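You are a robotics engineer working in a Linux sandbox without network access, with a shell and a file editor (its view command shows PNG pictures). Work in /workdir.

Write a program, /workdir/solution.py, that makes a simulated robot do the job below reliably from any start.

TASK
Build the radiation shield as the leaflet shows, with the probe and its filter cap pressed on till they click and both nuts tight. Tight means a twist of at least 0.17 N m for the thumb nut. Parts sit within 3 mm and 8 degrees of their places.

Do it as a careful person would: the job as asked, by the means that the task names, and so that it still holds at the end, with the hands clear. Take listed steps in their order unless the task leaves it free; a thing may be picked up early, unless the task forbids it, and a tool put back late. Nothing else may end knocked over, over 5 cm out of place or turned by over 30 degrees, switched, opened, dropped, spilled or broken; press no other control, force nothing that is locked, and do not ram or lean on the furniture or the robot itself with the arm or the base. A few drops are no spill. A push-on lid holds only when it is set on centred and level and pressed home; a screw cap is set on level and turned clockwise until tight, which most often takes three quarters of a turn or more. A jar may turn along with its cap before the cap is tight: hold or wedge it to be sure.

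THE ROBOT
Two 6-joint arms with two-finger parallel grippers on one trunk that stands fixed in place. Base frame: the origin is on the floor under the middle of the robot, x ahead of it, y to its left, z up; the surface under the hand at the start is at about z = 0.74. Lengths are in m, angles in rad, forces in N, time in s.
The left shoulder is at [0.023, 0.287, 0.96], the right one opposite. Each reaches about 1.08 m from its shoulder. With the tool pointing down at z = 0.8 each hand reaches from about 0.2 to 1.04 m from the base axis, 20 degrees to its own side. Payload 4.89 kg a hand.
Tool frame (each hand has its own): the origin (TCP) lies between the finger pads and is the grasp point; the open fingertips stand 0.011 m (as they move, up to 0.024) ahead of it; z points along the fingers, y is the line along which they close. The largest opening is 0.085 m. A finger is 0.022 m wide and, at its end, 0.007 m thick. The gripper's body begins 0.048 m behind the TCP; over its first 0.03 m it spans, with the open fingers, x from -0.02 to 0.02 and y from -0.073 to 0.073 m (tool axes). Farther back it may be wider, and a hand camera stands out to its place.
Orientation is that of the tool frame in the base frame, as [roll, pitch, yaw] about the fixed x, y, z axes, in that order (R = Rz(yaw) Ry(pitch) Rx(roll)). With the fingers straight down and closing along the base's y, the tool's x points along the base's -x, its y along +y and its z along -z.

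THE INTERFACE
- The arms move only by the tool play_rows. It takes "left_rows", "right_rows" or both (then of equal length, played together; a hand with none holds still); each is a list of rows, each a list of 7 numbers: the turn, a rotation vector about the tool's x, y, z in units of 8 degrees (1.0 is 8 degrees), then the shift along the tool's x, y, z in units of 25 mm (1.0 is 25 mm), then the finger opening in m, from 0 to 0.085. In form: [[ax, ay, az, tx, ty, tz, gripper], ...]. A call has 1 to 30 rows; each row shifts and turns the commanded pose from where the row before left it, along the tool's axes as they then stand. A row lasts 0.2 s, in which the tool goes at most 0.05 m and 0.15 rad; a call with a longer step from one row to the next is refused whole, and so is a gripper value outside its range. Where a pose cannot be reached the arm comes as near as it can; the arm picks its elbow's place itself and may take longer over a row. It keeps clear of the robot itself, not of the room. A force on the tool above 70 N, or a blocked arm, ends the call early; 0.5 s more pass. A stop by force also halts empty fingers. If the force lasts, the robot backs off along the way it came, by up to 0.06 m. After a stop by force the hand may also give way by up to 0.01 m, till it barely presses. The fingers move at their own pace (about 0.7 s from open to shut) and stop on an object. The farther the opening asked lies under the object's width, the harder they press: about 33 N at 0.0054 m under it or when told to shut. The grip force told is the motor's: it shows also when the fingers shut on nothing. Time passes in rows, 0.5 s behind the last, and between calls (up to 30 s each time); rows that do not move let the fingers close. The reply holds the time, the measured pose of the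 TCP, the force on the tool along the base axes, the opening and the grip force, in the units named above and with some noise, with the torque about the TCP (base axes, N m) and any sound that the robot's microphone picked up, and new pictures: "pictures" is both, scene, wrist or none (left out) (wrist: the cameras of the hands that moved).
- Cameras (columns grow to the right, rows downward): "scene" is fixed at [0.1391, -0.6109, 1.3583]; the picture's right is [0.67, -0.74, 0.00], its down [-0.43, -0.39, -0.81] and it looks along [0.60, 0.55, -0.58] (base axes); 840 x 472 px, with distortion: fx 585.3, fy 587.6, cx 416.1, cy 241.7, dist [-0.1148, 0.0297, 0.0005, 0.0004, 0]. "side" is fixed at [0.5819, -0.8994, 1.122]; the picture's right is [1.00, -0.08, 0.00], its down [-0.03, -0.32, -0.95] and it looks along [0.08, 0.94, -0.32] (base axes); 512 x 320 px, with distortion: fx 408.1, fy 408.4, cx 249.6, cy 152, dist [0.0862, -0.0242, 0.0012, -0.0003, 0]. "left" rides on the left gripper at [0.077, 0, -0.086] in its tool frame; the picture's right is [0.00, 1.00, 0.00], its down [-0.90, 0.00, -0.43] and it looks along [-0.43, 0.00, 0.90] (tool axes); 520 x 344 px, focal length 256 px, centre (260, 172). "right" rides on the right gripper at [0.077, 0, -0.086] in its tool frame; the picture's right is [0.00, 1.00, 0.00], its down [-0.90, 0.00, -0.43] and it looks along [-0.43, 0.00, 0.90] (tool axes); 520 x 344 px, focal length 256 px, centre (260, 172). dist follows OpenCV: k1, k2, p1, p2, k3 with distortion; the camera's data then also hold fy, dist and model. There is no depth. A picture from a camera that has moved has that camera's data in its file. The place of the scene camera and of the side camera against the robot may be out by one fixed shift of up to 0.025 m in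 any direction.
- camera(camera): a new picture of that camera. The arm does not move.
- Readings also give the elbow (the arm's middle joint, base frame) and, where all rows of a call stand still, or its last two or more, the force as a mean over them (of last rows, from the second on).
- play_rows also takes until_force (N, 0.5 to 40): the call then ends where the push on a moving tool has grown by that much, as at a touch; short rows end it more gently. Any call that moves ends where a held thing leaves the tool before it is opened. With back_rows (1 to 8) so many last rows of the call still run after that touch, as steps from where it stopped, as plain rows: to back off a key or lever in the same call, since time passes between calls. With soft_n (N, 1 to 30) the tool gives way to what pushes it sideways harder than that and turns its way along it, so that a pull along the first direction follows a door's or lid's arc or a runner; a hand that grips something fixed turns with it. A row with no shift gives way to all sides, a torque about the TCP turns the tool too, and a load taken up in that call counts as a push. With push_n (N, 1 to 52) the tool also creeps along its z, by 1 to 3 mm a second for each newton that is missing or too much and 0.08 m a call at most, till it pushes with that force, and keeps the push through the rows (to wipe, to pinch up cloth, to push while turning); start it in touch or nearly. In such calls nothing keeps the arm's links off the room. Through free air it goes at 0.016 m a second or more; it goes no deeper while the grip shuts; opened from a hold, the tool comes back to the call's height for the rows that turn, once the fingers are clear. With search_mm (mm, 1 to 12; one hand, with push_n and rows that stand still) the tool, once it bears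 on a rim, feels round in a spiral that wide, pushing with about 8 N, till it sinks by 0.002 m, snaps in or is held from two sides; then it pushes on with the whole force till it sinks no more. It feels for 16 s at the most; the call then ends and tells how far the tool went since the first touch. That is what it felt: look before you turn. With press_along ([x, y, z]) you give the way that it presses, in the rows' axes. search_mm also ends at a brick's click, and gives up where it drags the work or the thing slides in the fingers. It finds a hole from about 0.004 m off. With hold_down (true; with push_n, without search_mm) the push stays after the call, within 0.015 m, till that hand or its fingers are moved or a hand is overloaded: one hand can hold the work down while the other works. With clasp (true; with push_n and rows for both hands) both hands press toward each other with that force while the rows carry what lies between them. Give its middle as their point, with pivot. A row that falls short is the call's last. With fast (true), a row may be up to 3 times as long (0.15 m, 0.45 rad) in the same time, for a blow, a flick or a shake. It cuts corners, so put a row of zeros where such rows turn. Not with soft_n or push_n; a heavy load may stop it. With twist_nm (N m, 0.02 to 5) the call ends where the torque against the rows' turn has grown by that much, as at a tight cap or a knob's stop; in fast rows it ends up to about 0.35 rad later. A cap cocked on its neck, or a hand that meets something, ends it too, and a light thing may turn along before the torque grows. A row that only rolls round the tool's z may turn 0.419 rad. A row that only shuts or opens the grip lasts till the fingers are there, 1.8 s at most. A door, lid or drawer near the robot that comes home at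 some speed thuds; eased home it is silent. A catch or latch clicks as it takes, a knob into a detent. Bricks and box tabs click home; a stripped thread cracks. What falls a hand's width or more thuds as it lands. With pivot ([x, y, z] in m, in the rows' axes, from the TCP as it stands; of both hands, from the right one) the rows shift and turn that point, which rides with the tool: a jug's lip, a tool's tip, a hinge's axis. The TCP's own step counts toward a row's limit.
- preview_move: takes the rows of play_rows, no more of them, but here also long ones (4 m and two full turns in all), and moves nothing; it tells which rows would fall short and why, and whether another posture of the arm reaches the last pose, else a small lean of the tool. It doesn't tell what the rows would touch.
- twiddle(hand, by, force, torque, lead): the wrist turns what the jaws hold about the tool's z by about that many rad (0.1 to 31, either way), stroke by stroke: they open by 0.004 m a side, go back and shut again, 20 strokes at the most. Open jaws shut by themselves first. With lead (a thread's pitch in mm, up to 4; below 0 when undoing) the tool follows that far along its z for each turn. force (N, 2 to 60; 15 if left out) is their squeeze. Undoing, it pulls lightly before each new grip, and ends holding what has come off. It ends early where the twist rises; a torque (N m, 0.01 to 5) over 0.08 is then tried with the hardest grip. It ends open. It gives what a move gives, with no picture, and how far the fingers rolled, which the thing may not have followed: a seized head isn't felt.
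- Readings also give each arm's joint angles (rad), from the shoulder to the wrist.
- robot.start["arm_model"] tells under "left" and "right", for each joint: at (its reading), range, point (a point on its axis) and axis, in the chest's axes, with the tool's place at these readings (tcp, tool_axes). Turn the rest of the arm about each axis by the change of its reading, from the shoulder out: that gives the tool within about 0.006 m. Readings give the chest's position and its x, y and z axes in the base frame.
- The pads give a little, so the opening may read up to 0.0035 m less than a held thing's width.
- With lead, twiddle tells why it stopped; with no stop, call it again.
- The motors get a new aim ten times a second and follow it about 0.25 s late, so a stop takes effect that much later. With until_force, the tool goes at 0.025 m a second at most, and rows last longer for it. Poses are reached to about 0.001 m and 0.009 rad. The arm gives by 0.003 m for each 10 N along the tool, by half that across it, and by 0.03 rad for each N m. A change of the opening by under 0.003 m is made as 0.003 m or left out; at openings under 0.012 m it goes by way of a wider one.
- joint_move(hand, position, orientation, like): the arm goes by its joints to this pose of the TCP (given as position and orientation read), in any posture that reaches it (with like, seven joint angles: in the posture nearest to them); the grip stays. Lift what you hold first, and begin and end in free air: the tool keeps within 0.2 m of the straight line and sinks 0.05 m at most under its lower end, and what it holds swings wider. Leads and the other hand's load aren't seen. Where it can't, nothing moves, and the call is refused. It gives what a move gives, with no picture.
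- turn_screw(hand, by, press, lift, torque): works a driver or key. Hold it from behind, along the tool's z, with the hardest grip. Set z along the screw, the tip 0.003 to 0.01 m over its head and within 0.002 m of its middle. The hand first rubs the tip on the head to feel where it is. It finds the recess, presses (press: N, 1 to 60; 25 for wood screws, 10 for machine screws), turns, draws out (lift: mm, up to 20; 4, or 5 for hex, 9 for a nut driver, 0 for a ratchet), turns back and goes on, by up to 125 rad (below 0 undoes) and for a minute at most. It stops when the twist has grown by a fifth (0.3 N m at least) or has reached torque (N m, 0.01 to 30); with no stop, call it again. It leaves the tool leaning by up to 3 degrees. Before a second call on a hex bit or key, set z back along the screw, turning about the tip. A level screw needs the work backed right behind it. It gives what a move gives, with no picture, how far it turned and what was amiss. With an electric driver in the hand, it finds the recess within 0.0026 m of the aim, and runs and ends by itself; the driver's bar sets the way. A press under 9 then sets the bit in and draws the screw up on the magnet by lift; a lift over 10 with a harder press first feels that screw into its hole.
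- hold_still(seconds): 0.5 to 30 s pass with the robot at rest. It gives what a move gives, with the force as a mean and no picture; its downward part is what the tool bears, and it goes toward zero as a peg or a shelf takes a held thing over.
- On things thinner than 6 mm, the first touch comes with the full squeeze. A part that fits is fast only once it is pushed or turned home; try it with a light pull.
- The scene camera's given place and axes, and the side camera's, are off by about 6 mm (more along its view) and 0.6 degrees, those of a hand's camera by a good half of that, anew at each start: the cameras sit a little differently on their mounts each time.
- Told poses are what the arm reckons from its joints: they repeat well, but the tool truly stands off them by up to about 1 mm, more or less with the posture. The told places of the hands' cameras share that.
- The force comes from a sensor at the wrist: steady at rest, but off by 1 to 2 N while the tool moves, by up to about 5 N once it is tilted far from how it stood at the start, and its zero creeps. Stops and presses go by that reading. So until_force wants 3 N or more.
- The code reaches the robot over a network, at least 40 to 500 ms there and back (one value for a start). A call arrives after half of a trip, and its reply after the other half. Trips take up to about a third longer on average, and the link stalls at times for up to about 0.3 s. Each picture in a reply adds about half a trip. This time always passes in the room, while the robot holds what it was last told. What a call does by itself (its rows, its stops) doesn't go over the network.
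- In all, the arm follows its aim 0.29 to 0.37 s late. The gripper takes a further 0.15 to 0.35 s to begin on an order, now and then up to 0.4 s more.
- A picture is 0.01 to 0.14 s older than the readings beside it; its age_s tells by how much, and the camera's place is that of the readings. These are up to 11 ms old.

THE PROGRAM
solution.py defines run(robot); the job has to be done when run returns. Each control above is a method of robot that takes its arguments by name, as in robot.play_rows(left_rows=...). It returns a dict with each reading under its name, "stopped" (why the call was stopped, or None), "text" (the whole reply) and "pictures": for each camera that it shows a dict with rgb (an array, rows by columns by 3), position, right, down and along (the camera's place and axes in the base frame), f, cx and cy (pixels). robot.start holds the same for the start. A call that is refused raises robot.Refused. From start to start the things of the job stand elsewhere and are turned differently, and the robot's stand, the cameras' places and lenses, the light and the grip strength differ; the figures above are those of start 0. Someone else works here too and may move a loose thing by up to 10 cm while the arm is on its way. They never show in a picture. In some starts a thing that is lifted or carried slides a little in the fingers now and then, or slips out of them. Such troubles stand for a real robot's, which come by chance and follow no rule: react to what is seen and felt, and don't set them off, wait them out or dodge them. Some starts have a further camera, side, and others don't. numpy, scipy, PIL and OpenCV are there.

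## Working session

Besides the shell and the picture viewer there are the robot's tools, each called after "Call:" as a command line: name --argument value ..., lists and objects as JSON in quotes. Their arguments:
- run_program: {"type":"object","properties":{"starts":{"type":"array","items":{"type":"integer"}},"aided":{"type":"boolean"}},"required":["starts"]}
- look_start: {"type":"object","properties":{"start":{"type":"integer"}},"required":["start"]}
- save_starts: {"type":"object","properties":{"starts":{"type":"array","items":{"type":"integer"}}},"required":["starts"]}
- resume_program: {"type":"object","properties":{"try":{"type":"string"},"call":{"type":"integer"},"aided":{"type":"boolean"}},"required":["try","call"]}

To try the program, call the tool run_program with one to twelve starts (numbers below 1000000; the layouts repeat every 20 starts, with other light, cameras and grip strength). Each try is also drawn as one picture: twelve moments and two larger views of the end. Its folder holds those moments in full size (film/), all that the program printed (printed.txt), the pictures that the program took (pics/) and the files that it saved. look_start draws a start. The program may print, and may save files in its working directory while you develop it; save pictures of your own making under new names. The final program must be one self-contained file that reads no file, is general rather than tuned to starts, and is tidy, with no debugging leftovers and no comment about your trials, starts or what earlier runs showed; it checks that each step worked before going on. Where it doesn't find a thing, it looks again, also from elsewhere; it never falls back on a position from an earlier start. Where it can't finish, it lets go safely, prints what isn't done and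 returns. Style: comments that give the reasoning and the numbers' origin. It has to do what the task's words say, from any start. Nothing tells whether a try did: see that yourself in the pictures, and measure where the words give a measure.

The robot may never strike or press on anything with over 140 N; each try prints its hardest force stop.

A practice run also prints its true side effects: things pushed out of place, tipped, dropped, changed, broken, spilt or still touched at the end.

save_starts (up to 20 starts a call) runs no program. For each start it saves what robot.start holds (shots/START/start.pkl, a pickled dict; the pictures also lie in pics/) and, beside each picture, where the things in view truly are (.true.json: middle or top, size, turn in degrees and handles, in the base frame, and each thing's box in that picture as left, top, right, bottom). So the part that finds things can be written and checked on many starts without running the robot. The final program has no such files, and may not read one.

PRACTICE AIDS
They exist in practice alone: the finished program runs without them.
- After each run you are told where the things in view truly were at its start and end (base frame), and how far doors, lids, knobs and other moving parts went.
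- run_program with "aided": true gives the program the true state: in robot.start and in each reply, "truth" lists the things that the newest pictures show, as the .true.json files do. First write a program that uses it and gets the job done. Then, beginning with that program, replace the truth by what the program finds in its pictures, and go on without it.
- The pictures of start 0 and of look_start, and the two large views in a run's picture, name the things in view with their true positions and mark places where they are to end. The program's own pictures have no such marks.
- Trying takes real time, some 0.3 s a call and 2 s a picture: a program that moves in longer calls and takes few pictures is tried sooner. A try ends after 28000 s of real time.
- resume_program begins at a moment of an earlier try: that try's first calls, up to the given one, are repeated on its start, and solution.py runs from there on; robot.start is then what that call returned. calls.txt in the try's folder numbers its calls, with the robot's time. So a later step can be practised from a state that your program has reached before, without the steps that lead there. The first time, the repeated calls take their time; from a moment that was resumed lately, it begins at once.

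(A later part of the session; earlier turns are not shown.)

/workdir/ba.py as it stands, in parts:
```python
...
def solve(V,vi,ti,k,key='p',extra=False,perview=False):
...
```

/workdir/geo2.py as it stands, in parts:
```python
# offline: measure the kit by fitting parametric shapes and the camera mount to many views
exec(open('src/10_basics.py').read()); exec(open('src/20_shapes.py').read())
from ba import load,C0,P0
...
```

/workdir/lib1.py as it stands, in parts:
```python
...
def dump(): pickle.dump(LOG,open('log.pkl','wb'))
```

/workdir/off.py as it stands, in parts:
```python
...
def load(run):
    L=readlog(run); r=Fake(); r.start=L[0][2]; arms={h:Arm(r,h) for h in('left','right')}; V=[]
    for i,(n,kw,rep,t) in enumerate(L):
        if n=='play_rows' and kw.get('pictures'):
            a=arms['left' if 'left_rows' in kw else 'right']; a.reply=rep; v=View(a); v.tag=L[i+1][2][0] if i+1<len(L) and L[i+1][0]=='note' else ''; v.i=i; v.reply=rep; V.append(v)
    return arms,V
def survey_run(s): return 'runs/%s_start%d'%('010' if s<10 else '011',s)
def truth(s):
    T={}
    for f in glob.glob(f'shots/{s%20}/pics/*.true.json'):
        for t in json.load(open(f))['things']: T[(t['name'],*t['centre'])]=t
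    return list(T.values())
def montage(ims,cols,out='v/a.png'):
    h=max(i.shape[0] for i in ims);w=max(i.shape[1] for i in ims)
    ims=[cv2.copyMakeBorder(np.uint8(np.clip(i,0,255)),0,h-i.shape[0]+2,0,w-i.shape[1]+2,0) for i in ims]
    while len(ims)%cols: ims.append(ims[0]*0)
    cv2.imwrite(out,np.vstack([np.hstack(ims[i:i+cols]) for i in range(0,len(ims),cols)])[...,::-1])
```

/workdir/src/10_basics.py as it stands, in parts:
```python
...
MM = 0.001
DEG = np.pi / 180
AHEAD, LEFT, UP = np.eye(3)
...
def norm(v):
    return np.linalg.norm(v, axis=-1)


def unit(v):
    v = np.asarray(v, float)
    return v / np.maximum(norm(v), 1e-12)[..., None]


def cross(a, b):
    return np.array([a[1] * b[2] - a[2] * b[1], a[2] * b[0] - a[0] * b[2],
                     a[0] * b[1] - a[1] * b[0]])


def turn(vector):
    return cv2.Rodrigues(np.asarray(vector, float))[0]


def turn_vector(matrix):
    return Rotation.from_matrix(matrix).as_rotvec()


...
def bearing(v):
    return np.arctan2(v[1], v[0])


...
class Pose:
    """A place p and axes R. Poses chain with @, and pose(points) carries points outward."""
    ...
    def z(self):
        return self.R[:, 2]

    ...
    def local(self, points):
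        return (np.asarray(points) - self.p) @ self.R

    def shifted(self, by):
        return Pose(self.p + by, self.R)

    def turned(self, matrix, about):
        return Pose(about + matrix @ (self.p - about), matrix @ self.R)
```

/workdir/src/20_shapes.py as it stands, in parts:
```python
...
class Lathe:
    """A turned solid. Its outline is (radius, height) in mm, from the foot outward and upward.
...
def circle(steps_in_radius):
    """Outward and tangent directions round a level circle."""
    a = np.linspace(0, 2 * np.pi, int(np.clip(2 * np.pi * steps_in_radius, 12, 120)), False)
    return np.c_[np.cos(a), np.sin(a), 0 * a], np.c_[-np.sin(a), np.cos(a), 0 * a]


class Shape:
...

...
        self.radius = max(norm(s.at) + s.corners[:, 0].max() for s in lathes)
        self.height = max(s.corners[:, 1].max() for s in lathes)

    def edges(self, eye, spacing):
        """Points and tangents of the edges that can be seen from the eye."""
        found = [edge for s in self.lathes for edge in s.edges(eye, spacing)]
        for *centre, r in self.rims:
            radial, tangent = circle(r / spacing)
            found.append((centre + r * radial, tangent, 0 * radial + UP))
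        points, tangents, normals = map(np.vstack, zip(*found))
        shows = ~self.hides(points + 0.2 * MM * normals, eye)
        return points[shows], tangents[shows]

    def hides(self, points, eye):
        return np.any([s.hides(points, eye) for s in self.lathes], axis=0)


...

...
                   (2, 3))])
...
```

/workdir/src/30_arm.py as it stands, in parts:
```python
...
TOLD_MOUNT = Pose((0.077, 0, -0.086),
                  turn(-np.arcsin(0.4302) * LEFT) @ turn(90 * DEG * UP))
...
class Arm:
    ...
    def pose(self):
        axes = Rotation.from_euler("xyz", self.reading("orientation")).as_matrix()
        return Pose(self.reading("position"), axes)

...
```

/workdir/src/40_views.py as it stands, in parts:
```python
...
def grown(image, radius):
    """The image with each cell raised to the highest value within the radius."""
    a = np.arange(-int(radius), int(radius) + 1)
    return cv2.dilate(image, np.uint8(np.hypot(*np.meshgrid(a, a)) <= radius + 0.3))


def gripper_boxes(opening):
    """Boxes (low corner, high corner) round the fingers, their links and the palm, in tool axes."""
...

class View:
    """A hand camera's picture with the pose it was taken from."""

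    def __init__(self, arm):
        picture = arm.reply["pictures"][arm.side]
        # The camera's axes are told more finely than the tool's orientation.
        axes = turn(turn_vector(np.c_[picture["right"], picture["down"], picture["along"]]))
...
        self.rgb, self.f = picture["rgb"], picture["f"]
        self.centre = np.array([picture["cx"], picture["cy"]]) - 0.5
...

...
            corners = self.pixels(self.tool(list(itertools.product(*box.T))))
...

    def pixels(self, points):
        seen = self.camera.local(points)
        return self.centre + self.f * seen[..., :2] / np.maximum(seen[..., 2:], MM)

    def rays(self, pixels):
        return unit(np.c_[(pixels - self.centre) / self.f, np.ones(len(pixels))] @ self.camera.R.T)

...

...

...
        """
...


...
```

View /workdir/v/a.png

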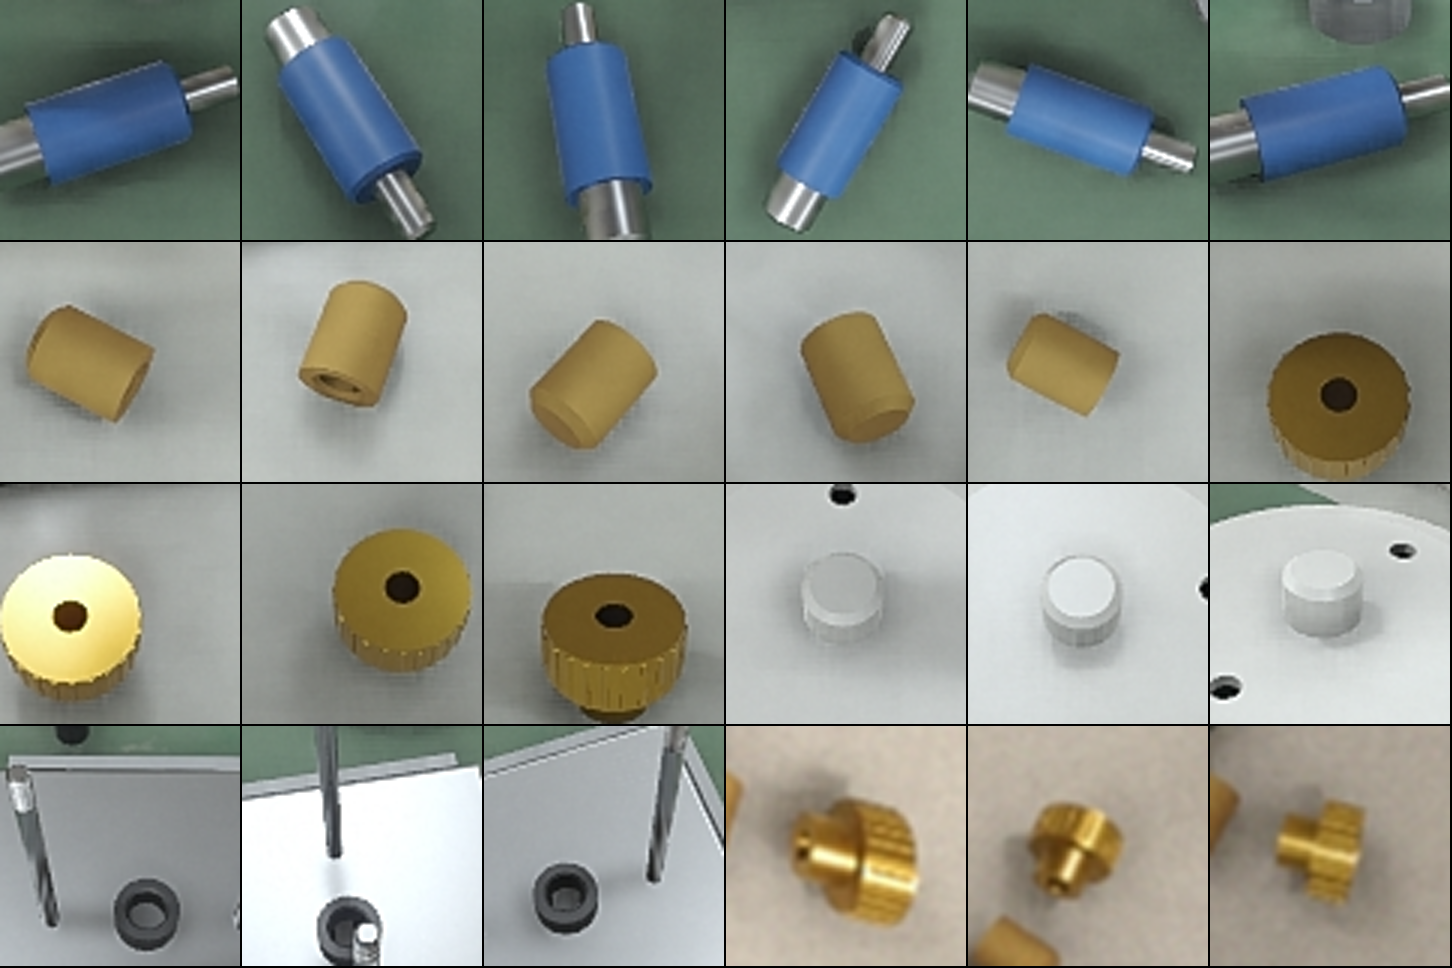

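```bash
cd /workdir; python3 - <<'E'
s=open('src/20_shapes.py').read()
i=s.index('class Shape:')
s=s[:i]+'''class Shape:
    """A part made of turned solids, with the rims (x, y, height, radius) of holes drilled in it."""

    def __init__(self, name, colour, lathes, rims=()):
        self.name, self.colour, self.lathes, self.rims = name, colour, lathes, np.array(rims) * MM
        self.radius = max(norm(s.at) + s.corners[:, 0].max() for s in lathes)
        self.height = max(s.corners[:, 1].max() for s in lathes)

    def edges(self, eye, spacing):
        """Points and tangents of the edges that can be seen from the eye."""
        found = [edge for s in self.lathes for edge in s.edges(eye, spacing)]
        for *centre, r in self.rims:
            radial, tangent = circle(r / spacing)
            found.append((centre + r * radial, tangent, 0 * radial + UP))
        points, tangents, normals = map(np.vstack, zip(*found))
        shows = ~self.hides(points + 0.2 * MM * normals, eye)
        return points[shows], tangents[shows]

    def hides(self, points, eye):
        return np.any([s.hides(points, eye) for s in self.lathes], axis=0)


# The kit's dimensions, measured in close pictures. Each part stands as it does in the shield.
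ROD_OFFSET, ROD_LENGTH = 33 * MM, 100 * MM
DISH = [(43, 11.5), (53.4, 7), (53.4, 0), (55.4, 0), (55.4, 9.3), (44, 14.2)]
ROD_HOLES = [(0, 33, 14.2, 3.5), (0, -33, 14.2, 3.5)]
ROD = [(0, 0), (2.9, 0), (2.9, 98.5), (1.7, 100), (0, 100)]

SPACER = Shape("spacer", "dark", [Lathe([(3.7, 0), (7, 0), (7, 14), (3.7, 14)], (0, 1, 2, 3))])
PLATE = Shape("louvre plate", "white",
              [Lathe([(19.7, 14.2), (19.7, 4.3), (22, 4.3), (22, 11.5), *DISH], (0, 8))], ROD_HOLES)
ROOF = Shape("roof", "white",
             [Lathe([(0, 11.5), *DISH, (9, 14.2), (9, 26), (7, 28), (0, 28)], (5,))], ROD_HOLES)
PROBE = Shape("probe", "blue",
              [Lathe([(0, 0), (5, 0), (6, 1), (6, 10.5), (8, 10.5), (8, 37.2), (7, 38.2), (3, 38.2),
                      (3, 49.3), (2.2, 50.1), (0, 50.1)], (3, 4))])
CAP = Shape("filter cap", "brass",
            [Lathe([(0, 12), (3.8, 12), (3.8, 1.5), (5.3, 0), (8, 0), (8, 18), (6, 20), (0, 20)],
                   (2, 3))])
NUT = Shape("thumb nut", "brass",
            [Lathe([(3.2, 0), (7.3, 0), (7.3, 9), (12.6, 9), (12.6, 20), (3.2, 20)], (0, 4, 5))])
RING = Shape("probe stand", "grey",
             [Lathe([(6.8, 0), (12, 0), (12, 12), (7.8, 12), (6.8, 11)], (2, 3))])
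BASE = Shape("base", "grey",
             [Lathe([(6.4, 0), (11, 0), (11, 12), (7.4, 12), (6.4, 11)], (2, 3)),
              Lathe(ROD, at=(0, 33)), Lathe(ROD, at=(0, -33))])


class Thing:
    """A shape at a pose. The pose's origin is the part's foot and its z the part's axis."""

    def __init__(self, shape, pose):
        self.shape, self.pose = shape, pose

    @property
    def middle(self):
        return self.pose(self.shape.height / 2 * UP)
'''
open('src/20_shapes.py','w').write(s)

s=open('src/40_views.py').read()
i=s.index('class View:')
s=s[:i]+'''class View:
    """A hand camera's picture with the pose it was taken from."""

    def __init__(self, arm):
        picture = arm.reply["pictures"][arm.side]
        # The camera's axes are told more finely than the tool's orientation.
        axes = turn(turn_vector(np.c_[picture["right"], picture["down"], picture["along"]]))
        self.arm, self.width = arm, arm.width
        self.tool = Pose(arm.pose.p, axes @ TOLD_MOUNT.R.T)
        self.rgb, self.f = picture["rgb"], picture["f"]
        self.centre = np.array([picture["cx"], picture["cy"]]) - 0.5
        # Logarithms make contrasts independent of the exposure. The channels are lightness, and
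        # two hues that shadows leave alone: green against purple, and red against blue.
        logs = np.log(cv2.GaussianBlur(np.float32(self.rgb), (0, 0), 0.7) + 40)
        self.tones = logs @ np.float32([[1 / 3, -0.5, 1], [1 / 3, 1, 0], [1 / 3, -0.5, -1]])
        self.place_camera()

    def place_camera(self):
        """Takes up the arm's camera mount, and marks the pixels that the gripper leaves free."""
        self.camera = self.tool @ self.arm.mount
        self.free = np.pad(np.ones(np.array(self.rgb.shape[:2]) - 6, np.uint8), 3)
        for box in gripper_boxes(self.width):
            corners = self.pixels(self.tool(list(itertools.product(*box.T))))
            cv2.fillConvexPoly(self.free, cv2.convexHull(np.int32(corners.round())), 0)

    def pixels(self, points):
        seen = self.camera.local(points)
        return self.centre + self.f * seen[..., :2] / np.maximum(seen[..., 2:], MM)

    def rays(self, pixels):
        return unit(np.c_[(pixels - self.centre) / self.f, np.ones(len(pixels))] @ self.camera.R.T)

    def shows(self, points):
        return sample(self.free, self.pixels(points), cv2.INTER_NEAREST) > 0

    def match(self, thing, reach, others):
        """Looks across each of the thing's edges, reach pixels each way, for the picture's edge.

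        Returns the edge points, how their pixels follow a shift, their misses and their trust.
        """
        eye = self.camera.p
        distance = norm(thing.middle - eye)
        points, tangents = thing.shape.edges(thing.pose.local(eye), 1.5 * distance / self.f)
        points, tangents = thing.pose(points), tangents @ thing.pose.R.T
        seen = self.shows(points)
        for other in others:
            bulk = sum(np.hypot(t.shape.radius, t.shape.height / 2) for t in (thing, other))
            aside = norm(cross(other.middle - eye, thing.middle - eye)) / distance
            if other is not thing and aside < bulk:
                seen &= ~other.shape.hides(other.pose.local(points), other.pose.local(eye))
        pixels = self.pixels(points)
        normals = unit(self.pixels(points + 0.1 * MM * tangents) - pixels) @ [[0, 1], [-1, 0]]
        steps = np.arange(-reach - 1, reach + 1.01, 0.5)
        profile = sample(self.tones, pixels[:, None] + steps[:, None] * normals[:, None])
        slope = norm((profile[:, 2:] - profile[:, :-2]) * TONE_WEIGHTS)
        before, peak, after = slope[:, :-2], slope[:, 1:-1], slope[:, 2:]
        peak = peak * ((peak >= before) & (peak > after))
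        best = np.arange(len(points)), (peak * np.exp(-(steps[2:-2] / reach) ** 2)).argmax(1)
        before, peak, after = before[best], peak[best], after[best]
        miss = steps[2 + best[1]] + np.clip(
            0.25 * (after - before) / np.maximum(2 * peak - before - after, 1e-6), -0.25, 0.25)
        depth = self.camera.local(points)[:, 2:]
        follow = np.c_[self.f * normals, -((pixels - self.centre) * normals).sum(1)] / depth
        trust = np.clip((peak - 0.015) / 0.06, 0, 1)
        return points[seen], follow[seen] @ self.camera.R.T, miss[seen], trust[seen]


TONE_WEIGHTS = np.float32([1, 1.5, 0.7])


def sample(image, pixels, method=cv2.INTER_CUBIC):
    """The image's values at an array of pixels; 0 outside it."""
    flat = np.float32(pixels if pixels.ndim == 3 else pixels.reshape(1, -1, 2))
    return cv2.remap(image, flat, None, method).reshape(pixels.shape[:-1] + image.shape[2:])


# How far a fit may take a pose from its first guess: shifts along, then turns about x, y and z.
def leeway(*mm_then_degrees):
    return np.array(mm_then_degrees) * np.repeat([MM, DEG], 3)


RESTING = leeway(10, 10, 0.4, 0.3, 0.3, 30)
LEANING = leeway(10, 10, 3, 8, 8, 30)
MOUNTED = leeway(4, 4, 4, 0.5, 0.5, 0.5)


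def in_range(thing, views):
    return [v for v in views if norm(thing.middle - v.camera.p) < 0.4 and v.shows(thing.middle)]


def fit(things, views, reaches, leeways=RESTING, others=(), arms=()):
    """Moves the things, and the camera mounts of arms, till their edges lie on the pictures'.

    There is one Gauss-Newton step for each reach; edges that miss by much count little.
    """
    leeways = np.vstack([np.broadcast_to(leeways, (len(things), 6))] + [MOUNTED] * len(arms))
    stiffness, moved = leeways.ravel() ** -2.0, np.zeros(leeways.size)
    for reach in reaches:
        normal, pull = np.diag(stiffness), -stiffness * moved
        for i, thing in enumerate(things):
            for view in in_range(thing, views):
                points, follow, miss, trust = view.match(thing, reach, others)
                rates, slots = [follow, np.cross(points - thing.middle, follow)], [i]
                if view.arm in arms:
                    rates += [-follow @ view.tool.R,
                              -np.cross(points - view.camera.p, follow) @ view.tool.R]
                    slots += [len(things) + arms.index(view.arm)]
                rates, slots = np.hstack(rates), (6 * np.c_[slots] + np.arange(6)).ravel()
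                weighted = rates.T * trust / (1 + (3 * miss / reach) ** 2)
                normal[np.ix_(slots, slots)] += weighted @ rates
                pull[slots] += weighted @ miss
        step = np.linalg.solve(normal, pull)
        moved += step
        steps = step.reshape(-1, 2, 3)
        for thing, (shift, spin) in zip(things, steps):
            thing.pose = thing.pose.turned(turn(spin), thing.middle).shifted(shift)
        for arm, (shift, spin) in zip(arms, steps[len(things):]):
            arm.mount = Pose(arm.mount.p + shift, turn(spin) @ arm.mount.R)
        for view in views if arms else ():
            view.place_camera()


def support(thing, views, others=()):
    """The share of the thing's edges that the pictures bear out, from 0 to 1."""
    matches = [view.match(thing, 1.5, others)[2:] for view in in_range(thing, views)]
    miss, trust = np.hstack(matches + [np.zeros((2, 3))])
    return np.mean(trust * np.exp(-(miss / 0.7) ** 2))
'''
open('src/40_views.py','w').write(s)
E
cat > /tmp/a.py <<'E'
exec(open('off.py').read())
# colour statistics at true places, after an oracle-initialised calibration
K={'rod spacer':SPACER,'louvre plate':PLATE,'shield roof':ROOF}
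M={}
for s in range(20):
    arms,V=load(survey_run(s)); T=[t for t in truth(s) if t['name'] in K and t['tilt']==0]
    things=[Thing(K[t['name']],Pose([*t['centre'][:2],t['foot_top_z'][0]],turn((t['yaw']+90)*DEG*UP))) for t in T]; p0=np.array([t.pose.p for t in things])
    t0=time.time(); A=list(arms.values())
    fit([t for t in things if t.shape is not SPACER],V,[8,6,4,2],arms=A); t1=time.time(); m1=[a.mount.p for a in A]
    fit(things,V,[2,1.5,1.5],others=things,arms=A)
    e=(np.array([t.pose.p for t in things])-p0)/MM; sp=np.array([t.shape is SPACER for t in things]); su=np.array([support(t,V,things) for t in things])
    print(s,'%.1f %.1f'%(t1-t0,time.time()-t1),*[(a.mount.p-TOLD_MOUNT.p)/MM for a in A],[round(norm(a.mount.p-m)/MM,1) for a,m in zip(A,m1)],'sp',e[sp].mean(0),e[sp].std(0),'pl',e[~sp].mean(0),'sup %.2f %.2f'%(su[sp].min(),su[~sp].min()))
    M[s]=[(a.mount.p,a.mount.R) for a in A]
pickle.dump(M,open('mounts.pkl','wb'))
E
python3 /tmp/a.py | sed 's/np.float64//g'
```

```text
0 0.4 0.6 [-0.78 -0.58 -1.46] [-6.07 -2.25  6.31] [(0.3), (0.4)] sp [ 0.67  1.22 -0.15] [0.24 0.14 0.18] pl [-0.18  1.44  0.22] sup 0.57 0.60
1 0.5 0.7 [ 1.23 -1.81  0.87] [ 2.08  0.24 -8.32] [(0.1), (0.4)] sp [ 0.09  0.4  -0.04] [0.08 0.12 0.14] pl [-0.18  0.13 -0.53] sup 0.72 0.68
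2 0.5 0.7 [ 0.08  3.48 -4.3 ] [-2.1  -2.54  5.33] [(0.6), (0.8)] sp [ 0.41 -0.08 -0.3 ] [0.4  0.39 0.29] pl [-0.82  0.54  0.25] sup 0.48 0.54
3 0.4 0.6 [-2.09  0.85  1.09] [-5.19  0.3   3.07] [(0.2), (0.6)] sp [ 0.05  0.26 -0.18] [0.15 0.07 0.09] pl [-0.54  0.02 -0.17] sup 0.44 0.60
4 0.4 0.6 [-0.14 -1.47 -3.79] [-1.1  -3.55 -3.35] [(0.1), (0.3)] sp [ 0.86  0.19 -0.07] [0.11 0.15 0.08] pl [0.55 0.33 0.23] sup 0.71 0.67
5 0.5 0.7 [-0.83 -2.51  2.62] [-3.63  2.32  5.5 ] [(0.2), (0.3)] sp [-0.39 -0.08  0.03] [0.07 0.09 0.18] pl [-0.34 -0.39 -0.2 ] sup 0.75 0.70
6 0.4 0.6 [-1.33  1.7  -3.62] [-3.7  -3.98  0.63] [(0.2), (0.5)] sp [ 0.47  0.5  -0.12] [0.29 0.15 0.21] pl [-0.1   0.3   0.21] sup 0.62 0.64
7 0.5 0.7 [-0.47 -1.73 -9.29] [ 0.6  -0.31 -0.21] [(0.3), (0.3)] sp [ 0.39  0.38 -0.15] [0.13 0.05 0.11] pl [-0.02  0.42  0.01] sup 0.65 0.62
8 0.4 0.7 [-0.5  -3.5   4.65] [-1.01 -1.78 -3.68] [(0.1), (0.4)] sp [ 0.3   0.1  -0.12] [0.24 0.06 0.08] pl [ 0.15  0.03 -0.12] sup 0.44 0.59
9 0.4 0.7 [-3.94 -1.24  4.19] [-3.13 -1.38  4.33] [(0.2), (0.4)] sp [-0.04 -0.16 -0.19] [0.05 0.13 0.07] pl [-0.12 -0.3  -0.43] sup 0.74 0.70
10 0.4 0.7 [ 0.91 -4.73  0.98] [-0.58 -0.87  1.4 ] [(0.1), (0.3)] sp [ 0.25 -0.02 -0.08] [0.05 0.05 0.09] pl [0.04 0.03 0.07] sup 0.55 0.64
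11 0.5 0.7 [ 0.28  0.76 -4.03] [-3.88  3.56  2.4 ] [(0.3), (0.4)] sp [0.33 0.19 0.11] [0.06 0.08 0.1 ] pl [ 0.22  0.09 -0.  ] sup 0.50 0.64
12 0.4 0.7 [-3.46 -3.92  1.08] [-0.16 -2.29 -0.47] [(0.2), (0.2)] sp [-0.33  0.27 -0.06] [0.07 0.18 0.05] pl [-0.68  0.46 -0.16] sup 0.55 0.52
13 0.4 0.7 [ 1.65 -0.95  1.18] [ 2.84 -3.96 -4.92] [(0.1), (0.2)] sp [0.25 0.36 0.05] [0.06 0.04 0.08] pl [0.04 0.37 0.16] sup 0.68 0.66
14 0.4 0.6 [ 3.91 -4.46 -2.5 ] [ 0.89 -0.38 -3.5 ] [(0.1), (0.2)] sp [-0.06  0.09  0.04] [0.07 0.06 0.11] pl [-0.23 -0.08 -0.01] sup 0.76 0.69
15 0.4 0.7 [0.08 0.09 1.77] [ 1.28 -0.08  4.69] [(0.2), (0.6)] sp [-0.15  0.04 -0.03] [0.16 0.14 0.08] pl [-0.45  0.06  0.3 ] sup 0.43 0.59
16 0.4 0.7 [-0.06 -2.22  2.9 ] [ 1.89 -1.98  4.65] [(0.3), (0.3)] sp [-0.26 -0.06  0.06] [0.14 0.12 0.21] pl [-0.1  -0.19 -0.28] sup 0.70 0.64
17 0.4 0.7 [0.11 4.26 1.72] [-0.19  1.35  0.48] [(0.2), (0.1)] sp [-0.06  0.2   0.07] [0.07 0.14 0.06] pl [-0.54  0.36  0.27] sup 0.68 0.62
18 0.4 0.6 [ 4.27 -0.17  2.29] [ 2.07 -4.21 -3.57] [(0.1), (0.6)] sp [ 0.26 -0.15 -0.05] [0.12 0.15 0.16] pl [ 0.   -0.16  0.09] sup 0.65 0.60
19 0.5 0.7 [-0.97 -2.58  1.67] [1.79 1.84 1.94] [(0.4), (0.2)] sp [ 0.35 -0.11 -0.  ] [0.06 0.11 0.08] pl [ 0.16 -0.12  0.1 ] sup 0.67 0.55
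```

```bash
cd /workdir; cat > /tmp/a.py <<'E'
exec(open('off.py').read())
K={'rod spacer':SPACER,'louvre plate':PLATE,'shield roof':ROOF}
for s in (0,2,4,6,9,12):
  arms,VV=load(survey_run(s)); T=[t for t in truth(s) if t['name'] in K and t['tilt']==0]
  for a in arms.values():
    V=[v for v in VV if v.arm is a]
    things=[Thing(K[t['name']],Pose([*t['centre'][:2],t['foot_top_z'][0]],turn((t['yaw']+90)*DEG*UP))) for t in T]; things=[t for t in things if len(in_range(t,V))>2]; p0=np.array([t.pose.p for t in things])
    fit([t for t in things if t.shape is not SPACER],V,[8,6,4,2],arms=[a]); out=[]
    for f in (254,259,256.5):
        for v in V: v.f=f
        fit(things,V,[2,1.5,1.5,1.5],others=things,arms=[a]); su=np.mean([support(t,V,things) for t in things]); out.append(su)
    e=(np.array([t.pose.p for t in things])-p0)/MM
    print(s,a.side,np.array(out)*100,(a.mount.p-TOLD_MOUNT.p)/MM,turn_vector(a.mount.R@TOLD_MOUNT.R.T)/DEG,e.mean(0),e.std(0))
    if s in(2,9) and a.side=='right':
      for v in V[1:]:
        d=[]
        for t in things:
            if in_range(t,[v]) and t.shape is SPACER: c=Thing(t.shape,t.pose); fit([c],[v],[2,1.5,1.5],leeway(5,5,.01,.01,.01,1)); d.append((c.pose.p-t.pose.p)[:2]/MM)
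        print('   ',v.tag,len(d),np.median(d,0) if d else '',np.std(d,0) if d else '')
E
python3 /tmp/a.py
```

```text
0 left [56.78 47.35 57.45] [-0.47 -0.65 -0.52] [0.11 0.21 0.16] [-0.34  1.24 -0.41] [0.44 0.48 0.3 ]
0 right [69.16 53.44 71.19] [-5.97 -2.14  6.17] [-0.09 -0.07  0.27] [0.69 1.64 0.07] [0.36 0.25 0.27]
2 left [68.6  55.48 69.52] [ 0.65  3.49 -3.48] [-0.06  0.24  0.04] [-1.25  0.73 -0.24] [0.27 0.45 0.2 ]
2 right [62.34 46.08 63.82] [-3.96 -1.64  4.23] [-0.05  0.09 -0.3 ] [ 1.32 -0.03  0.05] [0.23 0.48 0.2 ]
    survey 7 [0.12 0.04] [0.15 0.16]
    survey 9 [ 0.27 -0.  ] [0.19 0.11]
    survey 7 [-0.07 -0.19] [0.13 0.11]
    survey 7 [-0.18  0.11] [0.15 0.23]
    survey 6 [-0.24 -0.05] [0.1  0.08]
    survey 2 [-0.17 -0.05] [0.06 0.04]
    survey 4 [0.17 0.11] [0.08 0.03]
    survey 4 [-0.13  0.06] [0.05 0.1 ]
    base 2 [-0.04 -0.02] [0.04 0.02]
    base 1 [0.29 0.27] [0. 0.]
    base 2 [0.02 0.06] [0.03 0.04]
    base 2 [0.16 0.13] [0.32 0.04]
    base 3 [ 0.03 -0.02] [0.13 0.17]
4 left [76.06 58.87 77.19] [ 0.02 -1.39 -3.89] [-0.2   0.19  0.33] [0.4  0.35 0.36] [0.15 0.22 0.2 ]
4 right [75.51 49.92 76.12] [-1.21 -3.65 -3.17] [-0.28  0.3  -0.18] [ 1.06  0.28 -0.1 ] [0.13 0.14 0.16]
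6 left [68.26 59.59 68.65] [-0.86  1.78 -2.9 ] [ 0.19 -0.02 -0.2 ] [-0.36 -0.16 -0.3 ] [0.25 0.3  0.25]
6 right [76.2  56.94 76.63] [-3.61 -4.14  0.51] [ 0.34  0.11 -0.55] [0.46 0.86 0.07] [0.4  0.17 0.34]
9 left [78.28 67.73 78.85] [-4.1  -1.22  4.12] [ 0.26 -0.18 -0.07] [ 0.01 -0.36 -0.34] [0.19 0.17 0.26]
9 right [77.67 61.36 78.72] [-2.77 -1.67  4.47] [ 0.07  0.06 -0.36] [-0.2  -0.12 -0.35] [0.12 0.12 0.06]
    survey 6 [-0.05 -0.01] [0.02 0.07]
    survey 6 [-0.14  0.08] [0.12 0.03]
    survey 6 [ 0.02 -0.04] [0.07 0.05]
    survey 4 [0.05 0.05] [0.09 0.13]
    survey 5 [-0.05 -0.09] [0.1  0.08]
    survey 2 [0.01 0.15] [0.01 0.01]
    survey 6 [ 0.03 -0.04] [0.05 0.06]
    survey 5 [0.19 0.02] [0.08 0.2 ]
    base 2 [-0.01  0.06] [0.09 0.02]
    base 3 [-0.03 -0.13] [0.01 0.04]
    base 4 [0.21 0.05] [0.04 0.05]
    base 4 [-0.09 -0.03] [0.04 0.05]
    base 4 [-0.11  0.03] [0.07 0.12]
12 left [47.62 40.03 47.52] [-3.48 -3.75  1.85] [-0.1  -0.08 -0.27] [-0.25  0.73 -0.52] [0.44 0.5  0.65]
12 right [77.79 43.71 78.35] [-0.27 -2.52 -0.58] [-0.02 -0.05  0.04] [-0.4   0.22  0.04] [0.17 0.22 0.15]
```

```bash
cd /workdir; cat > /tmp/a.py <<'E'
exec(open('off.py').read())
M=pickle.load(open('mounts.pkl','rb')); ims=[]
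for s in (0,4,12,17):
  arms,VV=load(survey_run(s))
  for a,m in zip(arms.values(),M[s]): a.mount=Pose(*m)
  V=[v for v in VV if v.arm.side=='right']; med=[]
  for v in V:
    v.place_camera(); g=(v.tones[...,1]>0.085)&(abs(v.tones[...,2])<0.2); med.append(np.median(v.tones[g],0))
  print(s,np.array(med)[:,0],np.median(med,0))
  v=V[3]; t=v.tones-np.median(med,0)
  ims+=[v.rgb]+[np.dstack([x]*3) for x in (128+t[...,0]*200,200+t[...,1]*800,100+t[...,2]*200)]
montage([i[::-1,::-1][100:,:440] for i in ims],4)
E
python3 /tmp/a.py
```

```text
0 [5.14 5.   5.08 4.94 4.88 4.94 5.01 5.03 5.02 5.03 4.97 5.08 4.98 4.96] [5.   0.12 0.09]
4 [5.02 5.   5.13 5.03 5.   4.98 4.95 5.05 4.99 5.06 5.01 4.97 5.04 5.07] [5.01 0.12 0.  ]
12 [4.99 5.01 4.95 4.85 4.88 4.92 4.9  4.98 4.94 4.99 4.95 4.94 4.91 5.  ] [4.94 0.13 0.03]
17 [4.99 4.88 4.95 4.89 4.82 4.98 4.96 5.07 5.11 4.88 4.91 4.95 4.93 4.89] [4.94 0.14 0.01]
```

View /workdir/v/a.png

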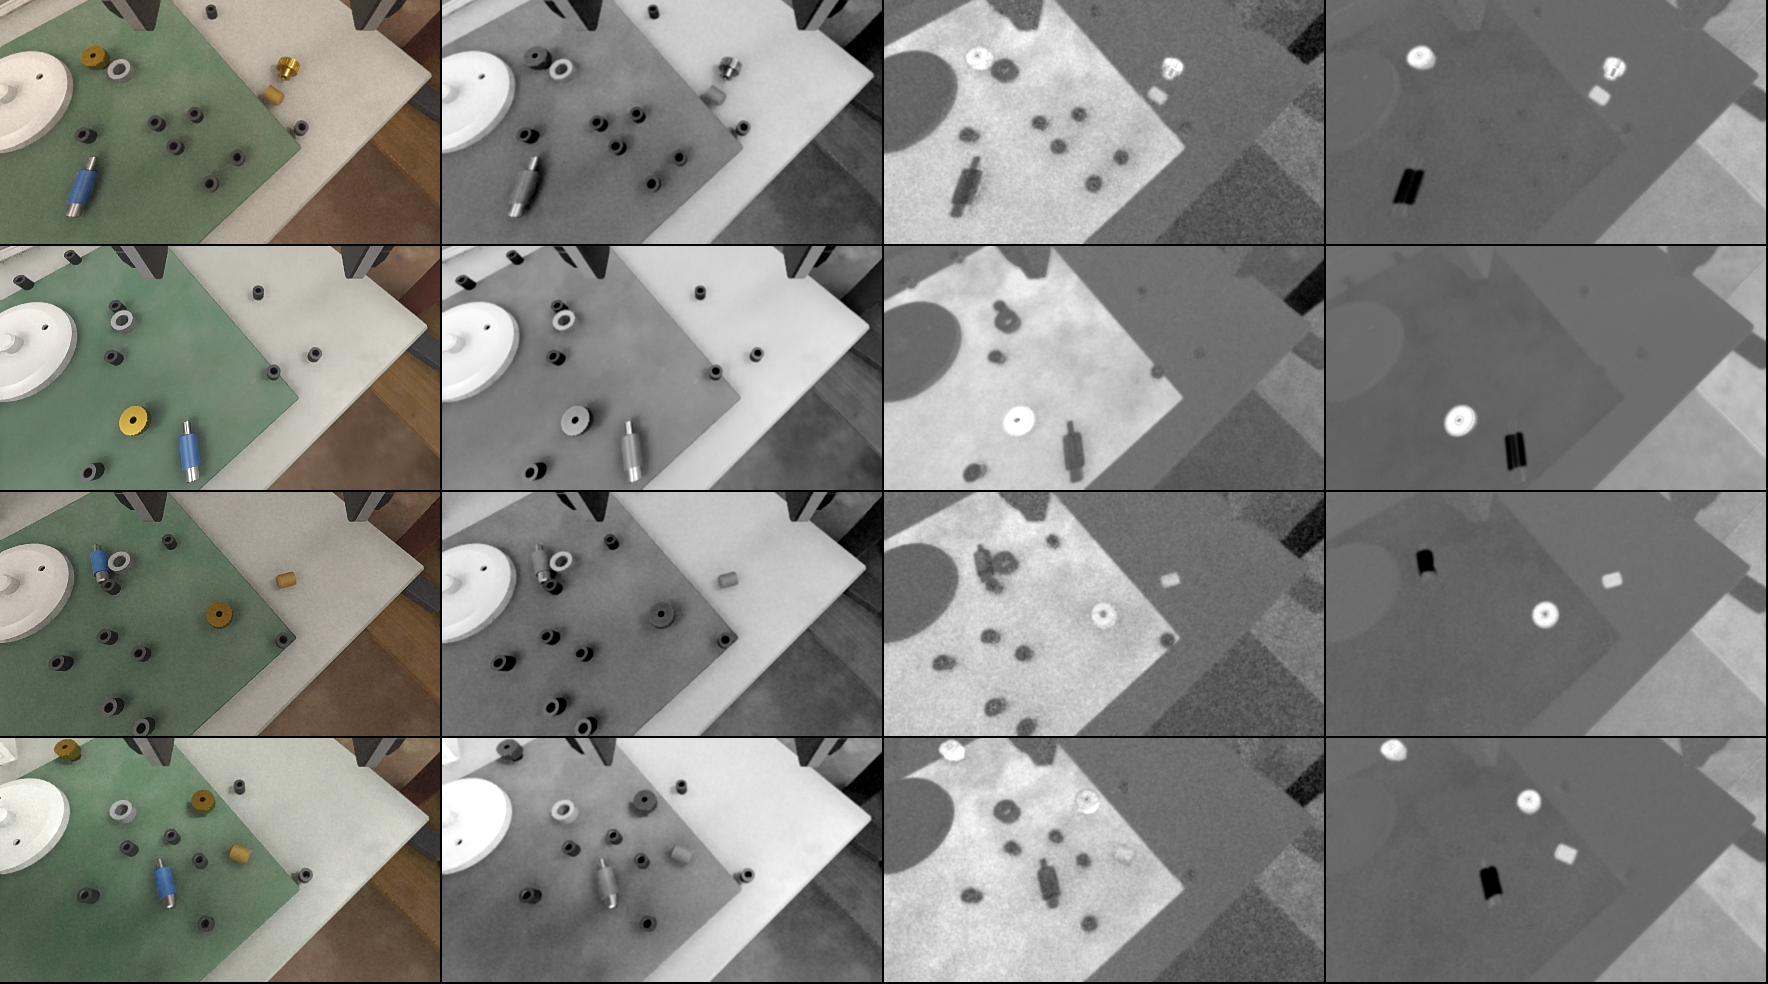

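```bash
cd /workdir; python3 - <<'E'
s=open('src/40_views.py').read()
s=s.replace('''        self.place_camera()

    def place_camera''','''        self.colours = colour_classes(self.tones)
        self.place_camera()

    def place_camera''',1)
s=s.replace('''class View:''','''def colour_classes(tones):
    """Masks for the colours of the kit. The mat in the same picture cancels the colour cast."""
    like_mat = tones[(tones[..., 1] > 0.08) & (abs(tones[..., 2]) < 0.2)]
    mat = np.median(like_mat, axis=0) if len(like_mat) > 3000 else (4.98, 0.13, 0.03)
    light, green, warm = np.moveaxis(tones - mat, 2, 0)
    neutral = (green < -0.06) & (abs(warm) < 0.22)
    masks = {"green": (green >= -0.06) & (abs(warm) < 0.22), "brass": warm > 0.27,
             "blue": warm < -0.22, "dark": neutral & (light < 0.03), "grey": neutral}
    return {name: np.uint8(mask) for name, mask in masks.items()}


class View:''',1)
s+='''

def overlap(thing, views):
    """How well the thing's outline covers the patch of its colour, from 0 to 1."""
    common, either = 0, 1
    for view in in_range(thing, views):
        span = int(view.f * thing.shape.bulk / view.camera.local(thing.middle)[2]) + 4
        window = np.round(view.pixels(thing.middle)) + np.mgrid[-span:span, -span:span].T
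        eye = thing.pose.local(view.camera.p)
        inside = thing.shape.hides(eye + view.rays(window.reshape(-1, 2)) @ thing.pose.R, eye)
        inside = np.uint8(inside.reshape(2 * span, 2 * span))
        free, coloured = (sample(mask, window, cv2.INTER_NEAREST)
                          for mask in (view.free, view.colours[thing.shape.colour]))
        common += (free & inside & coloured).sum()
        either += (free & (inside | coloured & grown(inside, 4))).sum()
    return common / either
'''
s=s.replace('''            bulk = sum(np.hypot(t.shape.radius, t.shape.height / 2) for t in (thing, other))
''','').replace("aside < bulk:","aside < thing.shape.bulk + other.shape.bulk:")
open('src/40_views.py','w').write(s)
s=open('src/20_shapes.py').read()
s=s.replace('''for s in lathes)

    def edges''','''for s in lathes)
        self.bulk = np.hypot(self.radius, self.height / 2)

    def skin(self, spacing):
        """Points all over the surface."""
        return np.vstack([s.at + r * circle(r / spacing)[0] + h * UP for s in self.lathes
                          for a, b in zip(s.corners, s.next)
                          for r, h in np.linspace(a, b, int(norm(b - a) / spacing) + 1, False)])

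    def edges''',1).replace("int(np.clip(2 * np.pi * steps_in_radius, 12, 120))","max(12, int(2 * np.pi * steps_in_radius))").replace('"white"','"grey"')
open('src/20_shapes.py','w').write(s)
E
cat > /tmp/a.py <<'E'
exec(open('off.py').read())
M=pickle.load(open('mounts.pkl','rb')); ims=[]
def tall_points(views):
    sift=cv2.SIFT_create(contrastThreshold=0.025); F=[]
    for v in views:
        k,d=sift.detectAndCompute(cv2.cvtColor(v.rgb,cv2.COLOR_RGB2GRAY),v.free); F.append((v.camera.p,v.rays(cv2.KeyPoint_convert(k)),d))
    P=[]
    for (a,ra,da),(b,rb,db) in itertools.combinations(F,2):
        if norm(a-b)>0.3: continue
        m=np.array([(p.queryIdx,p.trainIdx) for p,q in cv2.BFMatcher().knnMatch(da,db,2) if p.distance<0.7*q.distance],int).reshape(-1,2)
        u,w=ra[m[:,0]],rb[m[:,1]]; n=np.cross(u,w); t=(np.cross(b-a,w)*n).sum(1)/norm(n)**2
        ok=(abs(unit(n)@(b-a))<1.5*MM)&(norm(n)>0.15)&(t>0.1)&(t<0.6); P.append((a+u*t[:,None])[ok])
    P=np.vstack(P); return P[P[:,2]>0.775]
for s in range(20):
  arms,V=load(survey_run(s))
  for a,m in zip(arms.values(),M[s]): a.mount=Pose(*m)
  for v in V: v.place_camera()
  t0=time.time(); P=tall_points(V); x0=np.mean([v.tool.p[0] for v in V if v.tag=='survey'])
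  Q=P[P[:,0]>x0+0.19]; rng=np.random.default_rng(0); best=None
  for i in range(300):
    a,b,c=Q[rng.choice(len(Q),3,False)]; k=abs((Q-a)@unit(cross(b-a,c-a)))<0.004
    if norm(cross(b-a,c-a))>1e-4 and (best is None or k.sum()>best.sum()): best=k
  q=Q[best]; n=np.linalg.svd(q-q.mean(0),False)[2][2]; n*=-np.sign(n[0]); al=unit(cross(UP,n))
  print(s,'%.1f'%(time.time()-t0),len(P),len(Q),best.sum(),'lean %.1f yaw %.1f'%(np.arcsin(n[2])/DEG,bearing(-n)/DEG),'width %.3f'%np.ptp(q@al),'z %.3f'%q[:,2].max(),'rag',(P[:,1]>0.3).sum(),np.sort(P[P[:,1]>0.3,2])[-3:])
  im=np.zeros((230,400,3),np.uint8)
  for p in P: cv2.circle(im,(int((.7-p[1])/.003),int((x0+.45-p[0])/.003)),1,(255,int(min(255,(p[2]-.75)*1000)),80),-1)
  ims.append(im)
montage(ims[:8],4)
E
python3 /tmp/a.py
```

```text
0 1.0 633 600 541 lean 30.3 yaw 4.1 width 0.367 z 0.858 rag 6 [0.79 0.8  0.8 ]
1 0.6 238 216 201 lean 29.0 yaw -5.9 width 0.354 z 0.845 rag 9 [0.8  0.81 0.81]
2 0.9 223 181 130 lean 31.4 yaw -5.1 width 0.359 z 0.829 rag 8 [0.8 0.8 0.8]
3 0.7 541 504 481 lean 29.8 yaw 9.2 width 0.365 z 0.838 rag 17 [0.82 0.82 0.89]
4 0.7 89 68 61 lean 31.3 yaw -5.0 width 0.332 z 0.817 rag 6 [0.8 0.8 0.8]
5 0.7 504 472 461 lean 29.2 yaw -2.0 width 0.361 z 0.864 rag 19 [0.81 0.81 0.81]
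6 0.8 235 217 201 lean 29.2 yaw 0.4 width 0.344 z 0.823 rag 6 [0.8 0.8 0.8]
7 1.0 228 203 190 lean 29.6 yaw 5.7 width 0.353 z 0.836 rag 4 [0.79 0.8  0.8 ]
8 1.0 310 289 274 lean 29.3 yaw -7.2 width 0.364 z 0.848 rag 5 [0.81 0.84 0.92]
9 0.8 344 322 301 lean 30.2 yaw -8.7 width 0.352 z 0.856 rag 5 [0.8  0.8  0.81]
10 1.0 647 596 576 lean 30.0 yaw 0.0 width 0.344 z 0.849 rag 13 [0.8  0.81 0.84]
11 1.0 458 423 387 lean 30.8 yaw 2.7 width 0.377 z 0.841 rag 5 [0.8  0.8  0.84]
12 0.8 180 157 144 lean 31.6 yaw -16.6 width 0.369 z 0.830 rag 7 [0.8  0.8  0.81]
13 0.8 231 192 179 lean 30.7 yaw -3.6 width 0.371 z 0.828 rag 9 [0.8  0.8  0.81]
14 0.7 270 255 243 lean 29.3 yaw 9.3 width 0.358 z 0.829 rag 7 [0.81 0.81 0.81]
15 1.1 547 473 435 lean 30.5 yaw 1.8 width 0.382 z 0.838 rag 8 [0.8  0.8  0.81]
16 0.7 203 184 176 lean 31.5 yaw -9.2 width 0.357 z 0.843 rag 5 [0.79 0.8  0.81]
17 0.8 276 244 225 lean 30.3 yaw -13.1 width 0.386 z 0.834 rag 11 [0.79 0.79 0.8 ]
18 0.7 276 248 228 lean 30.7 yaw -5.8 width 0.331 z 0.826 rag 9 [0.81 0.81 0.81]
19 1.0 330 294 275 lean 30.2 yaw -5.8 width 0.392 z 0.850 rag 8 [0.79 0.79 0.81]
```

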